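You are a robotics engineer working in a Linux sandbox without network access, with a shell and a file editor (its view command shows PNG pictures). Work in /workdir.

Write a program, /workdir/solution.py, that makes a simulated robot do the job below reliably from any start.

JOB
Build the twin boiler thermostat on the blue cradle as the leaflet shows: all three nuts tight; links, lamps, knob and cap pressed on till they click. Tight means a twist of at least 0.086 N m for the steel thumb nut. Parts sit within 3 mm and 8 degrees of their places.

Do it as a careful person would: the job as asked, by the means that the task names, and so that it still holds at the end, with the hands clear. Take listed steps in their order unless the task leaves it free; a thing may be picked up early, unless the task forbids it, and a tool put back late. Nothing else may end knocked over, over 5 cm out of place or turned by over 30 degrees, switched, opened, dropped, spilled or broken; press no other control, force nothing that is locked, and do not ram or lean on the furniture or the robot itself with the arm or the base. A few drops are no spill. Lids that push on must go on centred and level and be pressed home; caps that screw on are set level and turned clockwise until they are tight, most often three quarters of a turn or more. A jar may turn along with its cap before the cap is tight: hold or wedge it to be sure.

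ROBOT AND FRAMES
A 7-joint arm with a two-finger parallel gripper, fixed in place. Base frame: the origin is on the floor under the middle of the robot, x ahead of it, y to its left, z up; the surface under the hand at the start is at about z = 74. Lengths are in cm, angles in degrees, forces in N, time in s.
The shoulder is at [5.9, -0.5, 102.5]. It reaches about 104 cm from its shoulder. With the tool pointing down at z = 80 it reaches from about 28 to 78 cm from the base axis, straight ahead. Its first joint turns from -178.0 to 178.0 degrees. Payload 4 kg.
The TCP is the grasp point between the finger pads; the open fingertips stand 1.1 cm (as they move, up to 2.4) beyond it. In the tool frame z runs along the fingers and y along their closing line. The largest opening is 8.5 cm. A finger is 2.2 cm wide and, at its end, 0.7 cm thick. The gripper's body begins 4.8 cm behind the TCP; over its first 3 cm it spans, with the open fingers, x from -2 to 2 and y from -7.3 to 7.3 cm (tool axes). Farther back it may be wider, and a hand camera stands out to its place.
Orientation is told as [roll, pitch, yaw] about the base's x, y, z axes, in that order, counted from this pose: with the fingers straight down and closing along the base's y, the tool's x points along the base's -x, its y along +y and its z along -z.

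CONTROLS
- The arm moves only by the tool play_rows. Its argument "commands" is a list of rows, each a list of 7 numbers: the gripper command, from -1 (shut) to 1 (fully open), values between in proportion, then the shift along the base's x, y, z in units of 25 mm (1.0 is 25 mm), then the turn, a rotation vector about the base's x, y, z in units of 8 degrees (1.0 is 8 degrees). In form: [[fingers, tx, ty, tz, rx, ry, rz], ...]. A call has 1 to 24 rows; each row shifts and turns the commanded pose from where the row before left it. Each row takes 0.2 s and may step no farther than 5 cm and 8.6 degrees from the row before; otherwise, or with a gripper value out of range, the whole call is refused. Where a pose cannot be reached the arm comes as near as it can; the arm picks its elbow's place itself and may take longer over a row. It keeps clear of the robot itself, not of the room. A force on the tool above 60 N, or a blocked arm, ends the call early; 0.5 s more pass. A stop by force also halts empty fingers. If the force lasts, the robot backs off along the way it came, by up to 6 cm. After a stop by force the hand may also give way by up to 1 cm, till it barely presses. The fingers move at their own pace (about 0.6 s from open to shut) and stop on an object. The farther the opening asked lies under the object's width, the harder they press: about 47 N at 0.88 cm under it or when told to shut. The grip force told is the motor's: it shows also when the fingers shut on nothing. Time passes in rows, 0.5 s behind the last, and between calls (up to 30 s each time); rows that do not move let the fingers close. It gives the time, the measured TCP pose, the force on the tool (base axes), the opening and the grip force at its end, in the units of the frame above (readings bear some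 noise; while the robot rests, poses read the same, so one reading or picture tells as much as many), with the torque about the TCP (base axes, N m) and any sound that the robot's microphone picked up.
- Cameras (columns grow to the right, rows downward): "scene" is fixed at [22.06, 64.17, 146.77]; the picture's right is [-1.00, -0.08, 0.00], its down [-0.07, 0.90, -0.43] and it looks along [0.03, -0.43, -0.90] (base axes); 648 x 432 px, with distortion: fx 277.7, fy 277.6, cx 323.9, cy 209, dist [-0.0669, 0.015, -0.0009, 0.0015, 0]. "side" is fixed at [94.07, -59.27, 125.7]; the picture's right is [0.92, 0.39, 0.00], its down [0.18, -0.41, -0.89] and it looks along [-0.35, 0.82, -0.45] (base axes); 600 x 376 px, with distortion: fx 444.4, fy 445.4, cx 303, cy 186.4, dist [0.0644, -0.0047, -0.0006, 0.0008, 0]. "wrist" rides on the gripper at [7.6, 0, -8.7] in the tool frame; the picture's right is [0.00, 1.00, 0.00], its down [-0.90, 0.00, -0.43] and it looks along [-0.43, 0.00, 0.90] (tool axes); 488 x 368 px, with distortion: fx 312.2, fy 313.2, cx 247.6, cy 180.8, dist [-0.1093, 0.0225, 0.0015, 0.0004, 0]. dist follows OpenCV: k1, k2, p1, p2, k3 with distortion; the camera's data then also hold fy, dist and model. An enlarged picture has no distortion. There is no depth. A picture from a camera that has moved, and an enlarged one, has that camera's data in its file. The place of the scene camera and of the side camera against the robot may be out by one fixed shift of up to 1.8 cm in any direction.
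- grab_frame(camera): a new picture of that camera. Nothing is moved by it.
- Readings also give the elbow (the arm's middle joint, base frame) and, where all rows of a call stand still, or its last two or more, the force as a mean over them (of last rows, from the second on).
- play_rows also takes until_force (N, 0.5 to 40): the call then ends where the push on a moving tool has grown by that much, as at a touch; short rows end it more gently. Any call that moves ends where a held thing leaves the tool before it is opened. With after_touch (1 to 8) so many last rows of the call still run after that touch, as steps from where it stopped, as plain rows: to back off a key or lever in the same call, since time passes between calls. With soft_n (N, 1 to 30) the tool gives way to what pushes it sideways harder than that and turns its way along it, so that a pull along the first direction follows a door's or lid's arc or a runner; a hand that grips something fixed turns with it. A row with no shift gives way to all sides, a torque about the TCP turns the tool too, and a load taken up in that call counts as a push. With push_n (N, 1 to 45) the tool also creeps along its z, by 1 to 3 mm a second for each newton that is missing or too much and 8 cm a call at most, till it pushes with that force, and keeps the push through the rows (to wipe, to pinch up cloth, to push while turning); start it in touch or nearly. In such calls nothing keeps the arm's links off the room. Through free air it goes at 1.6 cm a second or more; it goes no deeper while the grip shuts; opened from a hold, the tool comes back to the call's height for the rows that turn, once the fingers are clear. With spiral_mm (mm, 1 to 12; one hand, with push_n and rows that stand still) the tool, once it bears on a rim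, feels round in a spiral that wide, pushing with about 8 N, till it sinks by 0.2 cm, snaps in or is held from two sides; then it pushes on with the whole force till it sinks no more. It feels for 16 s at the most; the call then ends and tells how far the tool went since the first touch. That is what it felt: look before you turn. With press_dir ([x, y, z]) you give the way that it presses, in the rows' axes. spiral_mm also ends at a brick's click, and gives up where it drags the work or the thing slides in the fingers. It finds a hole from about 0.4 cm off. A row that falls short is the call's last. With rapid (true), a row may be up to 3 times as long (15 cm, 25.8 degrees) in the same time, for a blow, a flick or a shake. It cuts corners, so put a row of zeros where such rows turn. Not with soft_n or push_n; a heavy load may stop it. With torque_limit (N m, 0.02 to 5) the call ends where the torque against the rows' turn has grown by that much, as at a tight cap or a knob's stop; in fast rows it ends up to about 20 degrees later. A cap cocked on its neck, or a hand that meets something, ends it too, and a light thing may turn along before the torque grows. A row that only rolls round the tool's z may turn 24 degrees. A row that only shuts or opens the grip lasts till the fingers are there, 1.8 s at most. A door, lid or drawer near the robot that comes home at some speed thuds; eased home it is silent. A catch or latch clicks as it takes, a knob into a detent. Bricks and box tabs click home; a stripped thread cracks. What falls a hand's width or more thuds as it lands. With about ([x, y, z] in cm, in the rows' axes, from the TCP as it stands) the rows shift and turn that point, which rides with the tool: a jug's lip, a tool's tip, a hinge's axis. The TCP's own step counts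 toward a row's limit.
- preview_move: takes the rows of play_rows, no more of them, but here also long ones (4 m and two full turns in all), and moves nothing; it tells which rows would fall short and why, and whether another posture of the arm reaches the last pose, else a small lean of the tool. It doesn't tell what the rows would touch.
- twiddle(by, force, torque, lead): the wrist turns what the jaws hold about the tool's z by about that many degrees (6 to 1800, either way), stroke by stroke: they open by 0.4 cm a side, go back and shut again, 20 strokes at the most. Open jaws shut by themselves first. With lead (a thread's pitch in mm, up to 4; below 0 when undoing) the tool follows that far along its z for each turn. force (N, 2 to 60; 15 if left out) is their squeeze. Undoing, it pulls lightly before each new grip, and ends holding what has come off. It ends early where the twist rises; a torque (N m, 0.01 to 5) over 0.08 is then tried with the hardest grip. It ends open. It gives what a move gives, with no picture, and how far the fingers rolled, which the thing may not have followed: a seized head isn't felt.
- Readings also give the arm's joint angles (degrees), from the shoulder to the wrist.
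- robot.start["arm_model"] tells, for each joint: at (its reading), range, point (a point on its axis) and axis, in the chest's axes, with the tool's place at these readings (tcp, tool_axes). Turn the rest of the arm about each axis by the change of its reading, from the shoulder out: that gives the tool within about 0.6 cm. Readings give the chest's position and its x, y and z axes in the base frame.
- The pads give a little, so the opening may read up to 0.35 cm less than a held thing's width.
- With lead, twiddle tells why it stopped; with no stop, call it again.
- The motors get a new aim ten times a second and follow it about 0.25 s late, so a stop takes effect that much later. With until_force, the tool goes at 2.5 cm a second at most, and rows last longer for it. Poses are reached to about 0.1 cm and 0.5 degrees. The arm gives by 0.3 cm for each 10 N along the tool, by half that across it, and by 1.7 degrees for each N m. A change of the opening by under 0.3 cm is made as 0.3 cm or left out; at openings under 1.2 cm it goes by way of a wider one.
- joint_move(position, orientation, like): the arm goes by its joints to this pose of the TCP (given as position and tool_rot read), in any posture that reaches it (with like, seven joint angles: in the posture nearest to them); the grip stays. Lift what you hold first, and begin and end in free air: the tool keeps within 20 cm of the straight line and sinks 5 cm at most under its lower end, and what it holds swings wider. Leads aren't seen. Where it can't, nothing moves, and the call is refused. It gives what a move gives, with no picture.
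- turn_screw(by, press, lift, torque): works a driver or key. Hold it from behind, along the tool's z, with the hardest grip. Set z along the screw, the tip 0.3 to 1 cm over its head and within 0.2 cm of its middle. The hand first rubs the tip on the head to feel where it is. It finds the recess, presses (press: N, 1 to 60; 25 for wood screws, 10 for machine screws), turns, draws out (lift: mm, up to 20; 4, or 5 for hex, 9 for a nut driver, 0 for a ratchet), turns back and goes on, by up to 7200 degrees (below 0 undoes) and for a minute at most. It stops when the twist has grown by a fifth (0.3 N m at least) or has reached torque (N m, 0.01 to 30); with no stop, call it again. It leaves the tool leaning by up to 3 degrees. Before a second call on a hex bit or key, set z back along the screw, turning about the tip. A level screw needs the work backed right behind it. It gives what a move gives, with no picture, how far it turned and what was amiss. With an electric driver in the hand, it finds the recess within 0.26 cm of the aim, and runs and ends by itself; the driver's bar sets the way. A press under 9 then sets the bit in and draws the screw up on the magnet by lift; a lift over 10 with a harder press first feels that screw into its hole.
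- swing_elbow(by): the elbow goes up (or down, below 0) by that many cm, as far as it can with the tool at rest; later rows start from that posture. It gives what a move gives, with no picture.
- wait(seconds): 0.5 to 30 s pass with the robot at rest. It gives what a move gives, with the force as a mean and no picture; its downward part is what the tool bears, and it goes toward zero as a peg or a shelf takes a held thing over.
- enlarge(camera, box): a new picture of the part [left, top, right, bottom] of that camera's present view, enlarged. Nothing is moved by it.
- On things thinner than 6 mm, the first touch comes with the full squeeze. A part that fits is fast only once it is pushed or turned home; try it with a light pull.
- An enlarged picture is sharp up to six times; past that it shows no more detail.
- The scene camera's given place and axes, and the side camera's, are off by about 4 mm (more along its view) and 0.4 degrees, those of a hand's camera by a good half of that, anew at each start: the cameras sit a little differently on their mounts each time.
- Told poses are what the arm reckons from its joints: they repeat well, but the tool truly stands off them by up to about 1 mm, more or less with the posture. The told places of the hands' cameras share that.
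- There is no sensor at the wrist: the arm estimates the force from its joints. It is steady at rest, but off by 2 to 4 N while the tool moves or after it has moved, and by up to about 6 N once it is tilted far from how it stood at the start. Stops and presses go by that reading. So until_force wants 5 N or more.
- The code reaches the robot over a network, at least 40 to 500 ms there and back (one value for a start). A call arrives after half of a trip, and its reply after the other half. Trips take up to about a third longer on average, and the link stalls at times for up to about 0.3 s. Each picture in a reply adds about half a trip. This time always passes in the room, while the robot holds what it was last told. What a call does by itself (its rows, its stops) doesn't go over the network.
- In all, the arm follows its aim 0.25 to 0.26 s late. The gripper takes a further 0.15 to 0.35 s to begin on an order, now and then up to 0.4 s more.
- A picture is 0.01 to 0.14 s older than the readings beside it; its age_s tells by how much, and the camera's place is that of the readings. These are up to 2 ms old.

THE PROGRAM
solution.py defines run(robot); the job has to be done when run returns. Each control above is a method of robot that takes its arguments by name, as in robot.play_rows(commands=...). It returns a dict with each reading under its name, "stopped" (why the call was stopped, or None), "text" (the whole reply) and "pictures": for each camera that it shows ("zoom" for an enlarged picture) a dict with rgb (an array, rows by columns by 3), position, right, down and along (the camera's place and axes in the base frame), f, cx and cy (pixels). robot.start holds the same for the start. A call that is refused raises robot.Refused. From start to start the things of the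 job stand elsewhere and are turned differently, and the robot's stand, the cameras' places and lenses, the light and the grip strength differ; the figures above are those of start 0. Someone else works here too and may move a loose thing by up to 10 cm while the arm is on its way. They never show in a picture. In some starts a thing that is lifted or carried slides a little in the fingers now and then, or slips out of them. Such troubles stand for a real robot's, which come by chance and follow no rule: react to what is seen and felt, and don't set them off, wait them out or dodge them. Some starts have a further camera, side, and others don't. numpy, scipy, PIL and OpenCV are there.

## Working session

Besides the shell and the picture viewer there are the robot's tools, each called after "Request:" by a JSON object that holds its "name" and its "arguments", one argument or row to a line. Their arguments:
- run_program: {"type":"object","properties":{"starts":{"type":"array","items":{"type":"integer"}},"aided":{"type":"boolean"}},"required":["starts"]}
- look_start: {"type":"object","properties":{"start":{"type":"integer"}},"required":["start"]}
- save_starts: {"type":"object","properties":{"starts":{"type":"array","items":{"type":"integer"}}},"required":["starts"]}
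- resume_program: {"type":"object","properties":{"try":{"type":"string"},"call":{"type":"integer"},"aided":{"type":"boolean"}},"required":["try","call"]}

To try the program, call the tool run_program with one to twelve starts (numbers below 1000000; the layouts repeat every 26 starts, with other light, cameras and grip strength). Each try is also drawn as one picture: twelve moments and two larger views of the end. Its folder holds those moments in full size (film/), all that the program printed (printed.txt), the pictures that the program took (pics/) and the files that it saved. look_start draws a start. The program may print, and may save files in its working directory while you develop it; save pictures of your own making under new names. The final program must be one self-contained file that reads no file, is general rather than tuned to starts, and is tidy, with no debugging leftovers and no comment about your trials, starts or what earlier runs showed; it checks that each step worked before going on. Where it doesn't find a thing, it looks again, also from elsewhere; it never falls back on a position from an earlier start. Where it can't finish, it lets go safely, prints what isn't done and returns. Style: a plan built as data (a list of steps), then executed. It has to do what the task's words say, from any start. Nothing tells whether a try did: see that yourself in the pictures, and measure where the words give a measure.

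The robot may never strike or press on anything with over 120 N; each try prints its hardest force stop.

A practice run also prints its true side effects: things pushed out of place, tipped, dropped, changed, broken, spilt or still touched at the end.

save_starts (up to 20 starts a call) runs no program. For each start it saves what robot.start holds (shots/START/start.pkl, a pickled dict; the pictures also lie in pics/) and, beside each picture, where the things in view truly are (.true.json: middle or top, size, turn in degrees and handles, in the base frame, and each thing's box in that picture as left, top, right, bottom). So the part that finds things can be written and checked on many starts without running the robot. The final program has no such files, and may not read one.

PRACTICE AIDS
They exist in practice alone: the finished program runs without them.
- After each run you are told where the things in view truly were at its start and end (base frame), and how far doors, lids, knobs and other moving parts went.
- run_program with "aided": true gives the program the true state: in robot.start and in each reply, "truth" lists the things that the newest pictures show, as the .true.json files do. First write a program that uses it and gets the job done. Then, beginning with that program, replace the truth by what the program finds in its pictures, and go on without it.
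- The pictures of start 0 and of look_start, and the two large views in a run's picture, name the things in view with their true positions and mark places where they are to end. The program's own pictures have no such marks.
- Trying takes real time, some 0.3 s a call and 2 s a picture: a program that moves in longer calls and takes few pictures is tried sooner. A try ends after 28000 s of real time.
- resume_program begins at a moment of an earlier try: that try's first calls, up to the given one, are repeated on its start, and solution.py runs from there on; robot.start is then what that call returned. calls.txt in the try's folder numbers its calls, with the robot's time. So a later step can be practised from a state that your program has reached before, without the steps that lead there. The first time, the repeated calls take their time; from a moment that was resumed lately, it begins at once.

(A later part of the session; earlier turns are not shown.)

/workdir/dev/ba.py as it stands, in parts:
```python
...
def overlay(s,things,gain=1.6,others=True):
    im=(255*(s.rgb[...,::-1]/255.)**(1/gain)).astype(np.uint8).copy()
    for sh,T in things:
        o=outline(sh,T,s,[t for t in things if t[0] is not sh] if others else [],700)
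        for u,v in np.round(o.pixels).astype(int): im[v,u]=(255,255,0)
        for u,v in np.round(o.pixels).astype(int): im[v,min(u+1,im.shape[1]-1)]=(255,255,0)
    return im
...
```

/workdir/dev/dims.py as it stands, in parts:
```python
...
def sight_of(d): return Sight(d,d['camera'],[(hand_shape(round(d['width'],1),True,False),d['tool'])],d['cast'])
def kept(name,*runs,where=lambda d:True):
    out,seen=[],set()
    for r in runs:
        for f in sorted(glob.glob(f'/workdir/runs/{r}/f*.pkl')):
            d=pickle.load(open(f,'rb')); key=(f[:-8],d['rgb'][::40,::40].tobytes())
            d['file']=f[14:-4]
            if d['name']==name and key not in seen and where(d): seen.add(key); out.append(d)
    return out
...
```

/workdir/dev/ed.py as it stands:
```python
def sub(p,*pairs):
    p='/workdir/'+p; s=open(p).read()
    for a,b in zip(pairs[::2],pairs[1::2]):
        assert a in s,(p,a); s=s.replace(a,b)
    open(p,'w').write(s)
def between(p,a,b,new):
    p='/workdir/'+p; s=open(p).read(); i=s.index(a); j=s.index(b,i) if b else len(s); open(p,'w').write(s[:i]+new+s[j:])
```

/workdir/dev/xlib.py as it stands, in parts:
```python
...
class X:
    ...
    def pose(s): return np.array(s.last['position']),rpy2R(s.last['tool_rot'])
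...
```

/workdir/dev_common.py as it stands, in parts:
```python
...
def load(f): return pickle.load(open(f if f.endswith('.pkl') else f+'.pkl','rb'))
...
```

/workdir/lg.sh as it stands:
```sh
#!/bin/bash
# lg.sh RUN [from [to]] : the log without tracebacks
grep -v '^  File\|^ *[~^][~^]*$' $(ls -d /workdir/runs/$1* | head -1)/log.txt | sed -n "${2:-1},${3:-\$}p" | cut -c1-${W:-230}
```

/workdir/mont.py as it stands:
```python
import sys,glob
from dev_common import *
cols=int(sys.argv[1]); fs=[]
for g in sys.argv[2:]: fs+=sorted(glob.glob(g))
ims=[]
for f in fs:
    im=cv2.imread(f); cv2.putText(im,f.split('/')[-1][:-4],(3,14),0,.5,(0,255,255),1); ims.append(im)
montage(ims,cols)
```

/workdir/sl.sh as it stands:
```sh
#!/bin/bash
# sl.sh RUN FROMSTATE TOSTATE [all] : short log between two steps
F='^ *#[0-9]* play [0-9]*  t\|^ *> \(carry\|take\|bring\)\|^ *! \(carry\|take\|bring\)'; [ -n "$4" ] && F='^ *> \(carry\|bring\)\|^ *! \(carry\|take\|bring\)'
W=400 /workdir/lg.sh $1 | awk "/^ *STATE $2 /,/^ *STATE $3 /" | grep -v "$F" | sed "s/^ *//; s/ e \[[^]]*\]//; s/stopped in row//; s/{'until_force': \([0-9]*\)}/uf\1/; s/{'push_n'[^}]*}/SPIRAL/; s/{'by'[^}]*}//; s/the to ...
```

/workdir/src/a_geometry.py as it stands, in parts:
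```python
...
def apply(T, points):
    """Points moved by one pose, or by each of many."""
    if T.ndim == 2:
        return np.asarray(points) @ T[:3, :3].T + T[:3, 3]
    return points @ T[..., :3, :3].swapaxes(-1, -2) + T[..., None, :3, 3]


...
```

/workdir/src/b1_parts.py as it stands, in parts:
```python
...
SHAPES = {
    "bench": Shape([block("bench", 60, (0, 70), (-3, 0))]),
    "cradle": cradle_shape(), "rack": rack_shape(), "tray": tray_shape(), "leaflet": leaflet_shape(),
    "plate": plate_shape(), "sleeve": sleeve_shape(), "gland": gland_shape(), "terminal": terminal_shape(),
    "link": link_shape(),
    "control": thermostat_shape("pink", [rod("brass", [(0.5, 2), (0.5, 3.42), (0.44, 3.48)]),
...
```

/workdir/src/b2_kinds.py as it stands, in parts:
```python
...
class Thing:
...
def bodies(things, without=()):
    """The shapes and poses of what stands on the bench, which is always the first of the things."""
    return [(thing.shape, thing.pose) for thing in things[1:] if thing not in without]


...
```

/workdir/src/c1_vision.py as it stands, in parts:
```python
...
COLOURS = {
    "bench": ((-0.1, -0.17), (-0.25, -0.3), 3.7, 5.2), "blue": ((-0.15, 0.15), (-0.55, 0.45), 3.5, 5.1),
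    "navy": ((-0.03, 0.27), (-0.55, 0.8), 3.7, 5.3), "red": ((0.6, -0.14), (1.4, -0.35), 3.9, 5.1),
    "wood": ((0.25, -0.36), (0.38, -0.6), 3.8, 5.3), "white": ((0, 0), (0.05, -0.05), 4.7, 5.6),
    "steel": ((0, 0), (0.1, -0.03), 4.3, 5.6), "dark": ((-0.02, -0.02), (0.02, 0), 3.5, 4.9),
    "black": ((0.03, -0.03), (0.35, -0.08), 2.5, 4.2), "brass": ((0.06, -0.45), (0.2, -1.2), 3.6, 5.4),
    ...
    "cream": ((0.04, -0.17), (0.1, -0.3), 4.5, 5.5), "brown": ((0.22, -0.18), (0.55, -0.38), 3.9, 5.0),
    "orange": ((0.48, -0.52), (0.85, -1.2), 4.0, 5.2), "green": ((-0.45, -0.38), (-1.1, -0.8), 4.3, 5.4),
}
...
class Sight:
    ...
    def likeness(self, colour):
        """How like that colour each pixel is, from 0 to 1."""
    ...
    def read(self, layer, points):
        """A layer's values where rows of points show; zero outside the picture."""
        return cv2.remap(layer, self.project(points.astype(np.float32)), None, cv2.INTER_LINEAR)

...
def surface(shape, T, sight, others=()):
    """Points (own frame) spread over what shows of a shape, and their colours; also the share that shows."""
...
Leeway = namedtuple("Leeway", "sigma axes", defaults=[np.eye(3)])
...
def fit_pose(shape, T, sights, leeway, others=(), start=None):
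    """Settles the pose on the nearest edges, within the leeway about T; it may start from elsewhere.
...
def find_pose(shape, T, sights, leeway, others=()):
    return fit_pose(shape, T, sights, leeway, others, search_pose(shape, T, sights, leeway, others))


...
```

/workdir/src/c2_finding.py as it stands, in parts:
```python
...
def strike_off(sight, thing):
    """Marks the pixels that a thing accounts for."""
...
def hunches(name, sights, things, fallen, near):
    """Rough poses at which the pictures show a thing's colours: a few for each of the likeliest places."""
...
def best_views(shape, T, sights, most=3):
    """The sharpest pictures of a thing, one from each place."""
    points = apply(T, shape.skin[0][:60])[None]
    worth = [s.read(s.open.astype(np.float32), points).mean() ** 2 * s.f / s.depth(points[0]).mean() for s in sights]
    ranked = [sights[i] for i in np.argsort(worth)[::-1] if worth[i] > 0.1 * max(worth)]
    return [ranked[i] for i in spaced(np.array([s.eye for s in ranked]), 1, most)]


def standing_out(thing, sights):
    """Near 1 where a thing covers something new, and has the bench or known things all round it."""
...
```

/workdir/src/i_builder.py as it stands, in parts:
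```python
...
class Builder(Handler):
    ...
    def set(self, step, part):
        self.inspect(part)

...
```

```bash
cd /workdir; python3 mont.py 4 'runs/025_start21/f13[149].jpg' 'runs/025_start21/f142.jpg' 'runs/025_start21/f10[13].jpg' 'runs/025_start21/f12[8].jpg' 'runs/025_start21/f067.jpg'; cat dev/dims.py dev/off.py dev/stock_t.py
```

```text
from dev.lib import *
import inspect
_src=open('/workdir/src/c1_vision.py').read(); _a=_src.index('def outline('); _b=_src.index('def surface(')
exec(_src[_a:_b].replace('def outline(','def outline2(').replace('return Outline(points, pixels, normals, slopes, weight[edge[k]])','return Outline(points, pixels, normals, slopes, weight[edge[k]]), edge[k], share[seen]'))
def sight_of(d): return Sight(d,d['camera'],[(hand_shape(round(d['width'],1),True,False),d['tool'])],d['cast'])
def kept(name,*runs,where=lambda d:True):
    out,seen=[],set()
    for r in runs:
        for f in sorted(glob.glob(f'/workdir/runs/{r}/f*.pkl')):
            d=pickle.load(open(f,'rb')); key=(f[:-8],d['rgb'][::40,::40].tobytes())
            d['file']=f[14:-4]
            if d['name']==name and key not in seen and where(d): seen.add(key); out.append(d)
    return out
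def refine(build,P,D,fix=(),sig=.1,show=6,cols=3,sigma=(.1,.1,.04,.4,.4,2),start='pose'):
    P=dict(P); P0=dict(P); names=[k for k in P if k not in fix]; n=len(names); S=[sight_of(d) for d in D]
    Ts=[d[start] for d in D]; V=np.zeros((len(D),6)); x=np.zeros(n)
    O=[[(SHAPES[a],b) for a,b in d['others']] for d in D]
    for lv,w in ((1,4),(1,3),(0,4),(0,3),(0,2),(0,2),(0,1.5)):
        sh=build(P); Dv=np.array([(build({**P,k:P[k]+1e-4}).edges[:,:2]-sh.edges[:,:2])/1e-4 for k in names])
        rows=[];res=[];wt=[]
        for i,s in enumerate(S):
            T=stepped(Ts[i],V[i],np.eye(3),apply(Ts[i],sh.middle))[0]; o,e,sr=outline2(sh,T,s,O[i],500)
            if len(o.points)<5: continue
            r,st=s.nearest_edges(o.pixels,o.normals,w,lv); J=np.zeros((len(r),n+6*len(D)))
            J[:,:n]=np.einsum('pij,ij->ip',Dv[:,e,0]*(1-sr)[:,None]+Dv[:,e,1]*sr[:,None],o.slopes@T[:3,:3])
            J[:,n+6*i:n+6*i+6]=np.c_[o.slopes,np.radians(np.cross(o.points-apply(T,sh.middle),o.slopes))]
            rows.append(J); res.append(r); wt.append(st**2*o.weight*min(1,100/len(r)))
        J=np.vstack(rows); r=np.concatenate(res); wt=np.concatenate(wt); pri=1/np.r_[np.full(n,sig),np.tile(sigma,len(D))]**2
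        cur=np.r_[x,V.ravel()]; st=np.zeros(len(cur)); c=max(1,w*2**lv*.45)
        for _ in range(6):
            W=wt/(1+((r-J@st)/c)**2)/c**2; H=(J*W[:,None]).T@J+np.diag(pri); st=np.linalg.solve(H,J.T@(W*r)-pri*cur)
        x+=st[:n]; V+=st[n:].reshape(-1,6)
        for k,v in zip(names,x): P[k]=P0[k]+v
    sd=np.sqrt(np.diag(np.linalg.inv(H))); e=np.abs(r-J@st)
    print(len(D),'pics med %.2f'%np.median(e[wt>.02]),' '.join('%s=%.3f%s'%(k,P[k],'?' if s>.015 else '') for k,s in zip(names,sd)),'dz',V[:,2].round(2))
    sh=build(P)
    return [overlay(S[i],[(sh,stepped(Ts[i],V[i],np.eye(3),apply(Ts[i],sh.middle))[0])],1.5) for i in np.linspace(0,len(D)-1,min(show,len(D))).astype(int)]
"""Offline: load a state into a Builder without robot."""
import sys, pickle, glob, types, numpy as np
np.set_printoptions(precision=2, suppress=True, linewidth=200)
src = ''.join(open(f).read() for f in sorted(glob.glob('/workdir/src/*.py')))
exec(compile(src, 'src', 'exec'))
def load(run, k):
    S = pickle.load(open(glob.glob('/workdir/runs/%s*/state_%s.pkl' % (run, k))[0], 'rb'))
    robot = types.SimpleNamespace(start=dict(S['reply'], pictures={'wrist': S['eye']['lens']}), Refused=RuntimeError)
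    b = Builder(robot); vars(b.eye).update(S['eye']); b.arm.aim, b.arm.opening = S['aim'], S['opening']
    for d in S['things']:
        t = Thing(d['name'], d['pose']); vars(t).update({k: v for k, v in d.items() if v is not None}); t.examined = True; b.things.append(t)
    b.built = {k: b.things[i] for k, i in S['built'].items()}
    return b
def seat_of(b, k):
    s = PLAN[k]; return Place(s.seat, s.stroke, LEAN[s.finish], b.built[s.holder], SWEEP * (s.finish == 'screw'))
from dev.dims import *
# stock_t.py RUN/stockNNN name...
S=pickle.load(open(glob.glob('/workdir/runs/%s*.pkl'%sys.argv[1])[0],'rb'))
sights=[sight_of(d) for d in S['sights']]
things=[Thing(n,T) for n,T,_ in S['things']]
for t,s in itertools.product(things,sights): strike_off(s,t)
for name in sys.argv[2:]:
    for fallen in (False,True):
        t=time.time(); M=find(name,sights,things,fallen)
        print(name,fallen,'%.0fs'%(time.time()-t),*['| %.2f %s %s'%(f.quality,apply(f.pose,SHAPES[name].middle).round(1),f.pose[2,:3].round(1)) for f in M[:4]])
```

View /workdir/v.png

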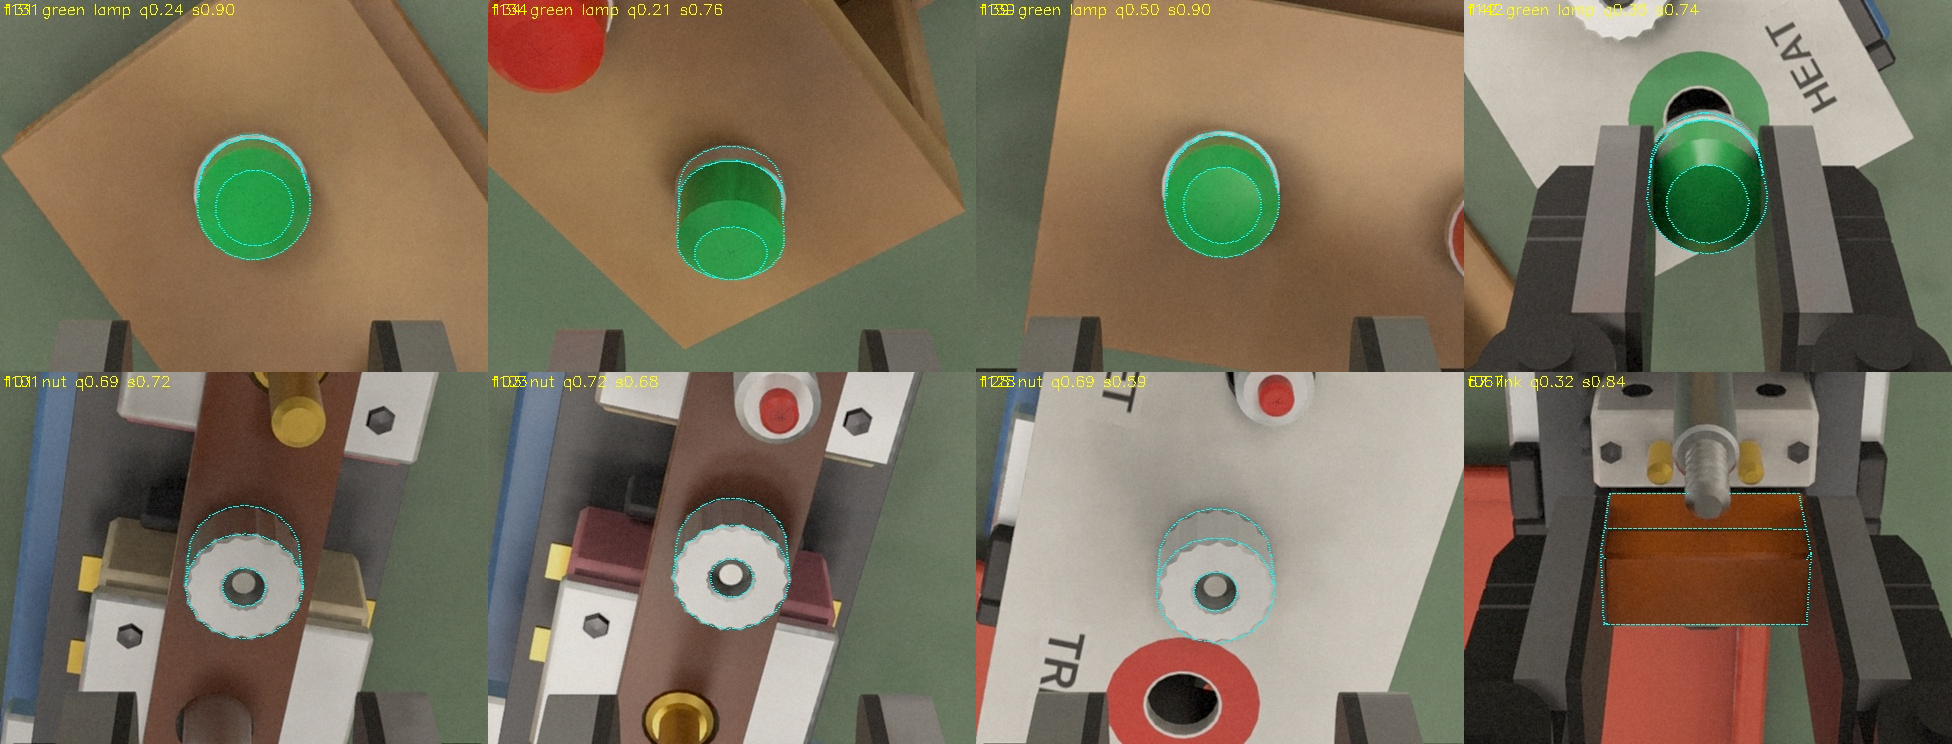

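```bash
cd /workdir; cat > dev/col_t.py <<'E'
from dev.dims import *
from collections import defaultdict
R=defaultdict(list)
for name in SHAPES:
    for d in kept(name,*sys.argv[1:]):
        s=sight_of(d); sh=SHAPES[name]; O=[(SHAPES[a],b) for a,b in d['others']]
        f=fit_pose(sh,d['pose'],[s],Leeway([.02]*3+[.2]*3),O)
        if f.support<.65: continue
        p,c,_=surface(sh,f.pose,s,O); P=apply(f.pose,p)
        for k in set(c):
            if (c==k).sum()>25: R[k].append((s.read(s.likeness(k),P[c==k][None]).mean(),*np.median(s.read(s.tones,P[c==k][None])[0],0),d['file'][4:].replace('start','')+':'+name[:5]))
for k,v in R.items():
    v.sort(); a=np.array([x[:4] for x in v]); print(k,len(v),COLOURS[k],'lik',np.percentile(a[:,0],[5,25,50]).round(2))
    for x in v[:: max(1,len(v)//25)][:4]:
        if x[0]<.45: print('     ',np.array(x[:4]),x[4])
E
time python3 -m dev.col_t '022_*' '025_*'
```

```text
wood 1 ((0.25, -0.36), (0.38, -0.6), 3.8, 5.3) lik [0.92 0.92 0.92]
dark 88 ((-0.02, -0.02), (0.02, 0), 3.5, 4.9) lik [0.67 0.78 0.86]
steel 119 ((0, 0), (0.1, -0.03), 4.3, 5.6) lik [0.16 0.29 0.59]
      [ 0.11 -0.05 -0.23  4.4 ] 5/f070:contr
      [ 0.14 -0.03 -0.13  4.44] 12/f091:contr
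      [ 0.16  0.07 -0.1   4.02] 2/f014:plate
      [ 0.18 -0.01 -0.2   4.41] 13/f064:limit
brass 95 ((0.06, -0.45), (0.2, -1.2), 3.6, 5.4) lik [0.65 0.78 0.85]
black 52 ((0.03, -0.03), (0.35, -0.08), 2.5, 4.2) lik [0.68 0.81 0.87]
white 128 ((0, 0), (0.05, -0.05), 4.7, 5.6) lik [0.48 0.69 0.81]
      [ 0.13  0.05 -0.1   4.32] 12/f075:termi
      [ 0.42  0.05 -0.11  4.49] 0/f048:termi
orange 43 ((0.48, -0.52), (0.85, -1.2), 4.0, 5.2) lik [0.16 0.44 0.75]
      [ 0.12  0.82 -0.83  3.61] 21/f067:link
      [ 0.14  0.81 -0.8   3.6 ] 12/f089:link
      [ 0.15  0.46 -0.27  4.08] 2/f058:link
      [ 0.21  0.48 -0.28  4.07] 12/f082:link
copper 10 ((0.25, -0.33), (0.5, -0.6), 3.9, 5.2) lik [0.53 0.62 0.87]
pink 18 ((0.28, 0.03), (0.58, 0.12), 4.1, 5.3) lik [0.75 0.85 0.93]
cream 14 ((0.04, -0.17), (0.1, -0.3), 4.5, 5.5) lik [0.44 0.85 0.91]
      [ 0.11  0.13 -0.31  3.84] 21/f088:limit
brown 19 ((0.22, -0.18), (0.55, -0.38), 3.9, 5.0) lik [0.36 0.78 0.86]
      [ 0.19  0.5  -0.29  3.34] 2/f084:bar
      [ 0.38  0.47 -0.29  3.59] 21/f092:bar
red 35 ((0.6, -0.14), (1.4, -0.35), 3.9, 5.1) lik [0.35 0.64 0.72]
      [ 0.25  1.71 -0.2   3.37] 5/f133:red l
      [ 0.3   1.43 -0.11  3.15] 21/f147:red l
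      [ 0.37  1.65 -0.22  3.68] 2/f133:red l
      [ 0.37  1.13 -0.17  4.18] 2/f128:red l
green 54 ((-0.45, -0.38), (-1.1, -0.8), 4.3, 5.4) lik [0.04 0.1  0.38]
      [ 0.01 -1.   -0.8   3.33] 2/f125:green
      [ 0.04 -0.93 -0.7   3.69] 0/f107:hood
      [ 0.05 -1.7  -1.    3.86] 21/f137:green
      [ 0.07 -1.72 -0.99  4.04] 21/f131:green
navy 14 ((-0.03, 0.27), (-0.55, 0.8), 3.7, 5.3) lik [0.3  0.38 0.59]
      [ 0.3  -0.32  0.59  3.85] 2/f137:knob
      [ 0.3  -0.38  0.57  3.79] 21/f152:knob
      [ 0.33 -0.37  0.57  3.88] 5/f138:knob
      [ 0.37 -0.36  0.6   4.02] 13/f121:knob
real	0m41.007s
user	0m44.279s
sys	0m2.112s
```

```bash
cd /workdir; python3 - <<'E'
exec(open('dev/ed.py').read())
sub('src/c1_vision.py','(-0.55, 0.8), 3.7, 5.3), "red": ((0.6, -0.14), (1.4, -0.35), 3.9, 5.1)','(-0.55, 0.8), 3.5, 5.3), "red": ((0.6, -0.14), (1.6, -0.33), 3.6, 5.1)',
 '(0.55, -0.38), 3.9, 5.0)','(0.55, -0.38), 3.7, 5.0)',
 '(0.85, -1.2), 4.0, 5.2), "green": ((-0.45, -0.38), (-1.1, -0.8), 4.3, 5.4)','(0.9, -1.15), 3.7, 5.2), "green": ((-0.48, -0.42), (-1.7, -1.07), 3.8, 5.4)')
E
cat > dev/tmp.py <<'E'
from dev.dims import *
S=pickle.load(open('/workdir/runs/025_start0/stock616.pkl','rb'))
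sights=[sight_of(d) for d in S['sights']]
things=[Thing(n,T) for n,T,_ in S['things']]
for t,s in itertools.product(things,sights): strike_off(s,t)
name='knob'; shape=SHAPES[name]
widest=sights[:1]
H=[T for way in (False,True) for T in hunches(name,widest,things,way,None)]
print(len(H)); ims=[]
for T in H:
    views=best_views(shape,T,sights)
    for lean,z in ((1,.23),(20,.6)):
        f=find_pose(shape,T,views,Leeway([.6,.6,z,lean,lean,12]),bodies(things))
        print(apply(T,shape.middle),T[:3,2],lean,'%.2f %.2f %.2f'%(f.quality,f.support,standing_out(Thing(name,f.pose),views)),apply(f.pose,shape.middle),f.pose[:3,2])
cv2.imwrite('v.png',np.hstack([overlay(s,[]) for s in sights]))
E
python3 -m dev.tmp
```

```text
0
```

View /workdir/v.png

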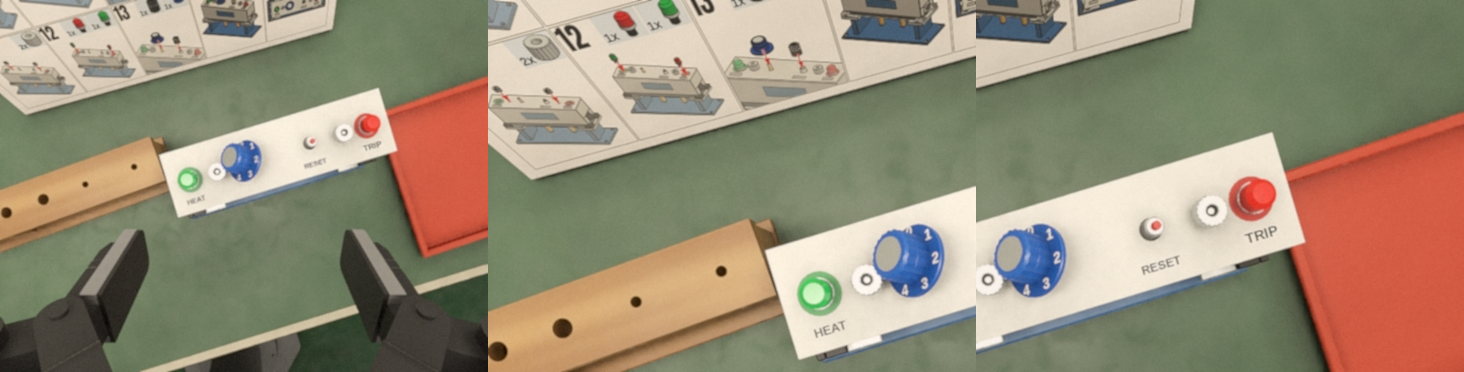

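```bash
cd /workdir; for r in runs/0{19,20,21,22,25}_*; do [ -f $r/log.txt ] && grep -B12 '! do.*slipped' $r/log.txt | grep '#\|! do\|^--' | grep -B3 '! do.*slipped' | sed 's/^ *//; s/ e \[[^]]*\] F \[[^]]*\]//' | cut -c1-110 | sed "s/^/${r:5} /" ; done | grep -v ' --$' | head -70
```

```text
021_start2 #90 play 4  t173 [58.64, 13.44, 79.76] w 2.99 51.1 j3 5 
021_start2 #91 play 24  t179 [40.29, 18.61, 91.99] w 2.99 51.0 j3 -11 
021_start2 #92 play 24  t184 [28.24, 29.29, 91.96] w 2.03 0.0 j3 -41 heard: thud stopped in row 24: the held thing left t
021_start2 ! do the gland slipped out of the fingers
021_start6 #35 play 2  t68 [24.01, 37.46, 76.26] w 5.79 41.4 j3 -3 
021_start6 #36 play 4  t69 [23.98, 37.49, 77.78] w 5.79 40.8 j3 -3 
021_start6 #37 play 14  t70 [27.33, 36.03, 85.98] w 4.92 0.0 j3 -5 stopped in row 5: the held thing left the tool; the co
021_start6 ! do the plate slipped out of the fingers
021_start6 #102 play 2  t180 [71.49, -2.93, 78.37] w 3.0 41.9 j3 9 
021_start6 #103 play 4  t181 [71.53, -2.92, 79.88] w 3.0 41.5 j3 9 
021_start6 #104 play 24  t186 [53.52, 5.87, 89.04] w 2.03 0.1 j3 -3 heard: thud stopped in row 20: the held thing left th
021_start6 ! do the gland slipped out of the fingers
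022_start2 #122 play 2  t238 [62.54, 9.54, 78.26] w 2.99 49.6 j3 4 
022_start2 #123 play 4  t239 [62.5, 9.55, 79.76] w 2.99 49.4 j3 4 
022_start2 #124 play 13  t242 [52.9, 23.81, 88.98] w 1.79 0.0 j3 4 stopped in row 10: the held thing left the tool; the c
022_start2 ! do the gland slipped out of the fingers
025_start12 #138 play 2  t318 [28.48, 52.36, 76.67] w 1.21 45.9 j3 7 
025_start12 #139 play 4  t320 [28.46, 52.35, 78.24] w 1.21 46.2 j3 7 
025_start12 #140 play 24  t324 [28.43, 52.31, 88.84] w 0.29 0.0 j3 10 stopped in row 5: the held thing left the tool; the 
025_start12 ! do the sleeve slipped out of the fingers
025_start12 #166 play 2  t379 [27.89, 51.98, 81.76] w 1.72 50.1 j3 -3 
025_start12 #167 play 4  t381 [27.89, 52.01, 83.31] w 1.72 50.1 j3 -3 
025_start12 #168 play 24  t383 [27.92, 52.0, 92.82] w 0.77 0.2 j3 -1 stopped in row 4: the held thing left the tool; the c
025_start12 ! do the sleeve slipped out of the fingers
```

```bash
cd /workdir; grep -n "decks\|strike_off\|\.turned\|push_home" src/*.py dev/sim.py dev/tail.py dev/stock_t.py | cut -c1-170
```

```text
src/b2_kinds.py:19:Kind = namedtuple("Kind", "count fold pinches decks dial reversible", defaults=[(), (), False, False])
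src/b2_kinds.py:21:    "bench": Kind(1, 1, decks=[0.0]), "cradle": Kind(1, 2, decks=[0.8, 6.2]), "tray": Kind(1, 2, decks=[0.4]),
src/b2_kinds.py:22:    "rack": Kind(1, 1, decks=[6.18]), "leaflet": Kind(1, 1),
src/b2_kinds.py:46:        self.built_in = self.examined = self.turned = False
src/b2_kinds.py:132:    levels = [TABLE] + [t.pose[2, 3] + z for t in things[1:] for z in t.kind.decks
src/c2_finding.py:49:def strike_off(sight, thing):
src/c2_finding.py:55:            sight.unexplained[mask & (sight.likeness(colour) > 0.3) if thing.kind.decks else mask] = 0
src/c2_finding.py:97:    decks = [(t.pose[2, 3] + z, t) for t in (things if kind.pinches else things[:1]) for z in t.kind.decks]
src/c2_finding.py:117:        for level, deck in decks:
src/d_arm.py:146:    def push_home(self, depth, forces, stride=0.2):
src/g_senses.py:85:            strike_off(sight, thing)
src/g_senses.py:97:                    strike_off(sight, thing)
src/g_senses.py:122:            strike_off(sight, other)
src/i_builder.py:23:            home = arm.push_home(self.height_over(T), (22, 40))
src/i_builder.py:42:        home = arm.push_home(arm.tool[2, 3] - tool[2, 3], (30, 40, 40), stride=0.3)
src/i_builder.py:61:            if turned > 0.8 * 360 * THREAD / PITCH or nut.turned:
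src/i_builder.py:68:        nut.turned = True
dev/sim.py:32:    def insert(s,T,stroke,proud): s.arm.follow([T@s.hold.grip]); s.arm.push_home=lambda *a,**k:True
dev/stock_t.py:6:for t,s in itertools.product(things,sights): strike_off(s,t)
```

```bash
cd /workdir; ./sl.sh 025_start12 10 11 all | head -22; python3 mont.py 3 'runs/025_start12/f10[89].jpg' 'runs/025_start12/f112.jpg'; python3 - <<'E'
from dev.dims import *
d=pickle.load(open('runs/025_start12/f109.pkl','rb')); print(d['tool'],d['camera'],d['T'],d['f'],d['cx'],d['cy'])
E
```

```text
STATE 10 call 376
> do safety limiter (1053s)
> take limiter (1053s)
> examine limiter (1053s)
#377 play 19 t782 [59.89, 37.31, 91.63] F [-1.1, 2.9, 2.5] w 4.93 0.1 j3 3 
#378 play 2 t784 [59.88, 37.27, 91.65] F [-0.2, 2.9, 1.2] w 8.51 0.0 j3 3 
find limiter (True,) [0.78, 0.74, 0.65] [64.12 40.05 75.9 ] [0.02 1. 0.02]
#380 play 24 t796 [58.6, 42.05, 87.76] F [0.5, 2.6, 0.6] w 2.05 0.1 j3 -7 
#381 play 9 t798 [58.37, 43.96, 81.84] F [-1.4, 0.9, 1.0] w 2.05 0.0 j3 -7 
f107 limiter q0.53 s0.72 v0.62 [ 0.03 -0.03 0.04 0.07 -0.3 0.13]
f108 limiter q0.55 s0.71 v0.62 [ 0.04 -0.03 0.01 0. -0. -0.06]
#383 play 1 t800 [59.39, 42.91, 79.64] F [0.5, 0.2, 1.5] w 2.05 0.0 j3 -6 
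#384 play 5 uf9 t802 [60.26, 41.9, 77.54] F [-0.5, 2.2, 1.3] w 2.05 0.0 j3 -6 
#385 play 2 t804 [60.27, 41.92, 77.61] F [-0.2, 1.6, 1.9] w 0.97 57.5 j3 -6 
#386 play 4 t805 [60.3, 41.92, 79.04] F [0.2, 1.5, -1.5] w 0.97 57.4 j3 -6 
#387 play 24 t816 [54.75, 48.64, 91.39] F [-0.7, 2.3, -0.4] w 0.97 57.8 j3 16 
#388 play 14 t819 [50.03, 54.55, 91.45] F [-0.5, 2.3, 1.5] w 0.97 57.9 j3 33 
f109 rack q0.00 s0.00 v0.00 [0. 0. 0. 0. 0. 0.]
! do the rack does not show where it should
> do safety limiter (1101s)
f110 rack q0.00 s0.00 v0.00 [0. 0. 0. 0. 0. 0.]
! do the rack does not show where it should
[[ 0.45 -0.44  0.78 50.03]
 [-0.21 -0.9  -0.38 54.55]
 [ 0.87  0.01 -0.5  91.45]
 [ 0.    0.    0.    1.  ]] [[ -0.44  -0.74   0.51  46.64]
 [ -0.9    0.36  -0.26  56.53]
 [  0.01  -0.57  -0.82 102.08]
 [  0.     0.     0.     1.  ]] [[ 0.75  0.66 -0.   42.58]
 [-0.66  0.75 -0.   61.6 ]
 [-0.    0.    1.   74.02]
 [ 0.    0.    0.    1.  ]] 417.4 367.0 94.4
```

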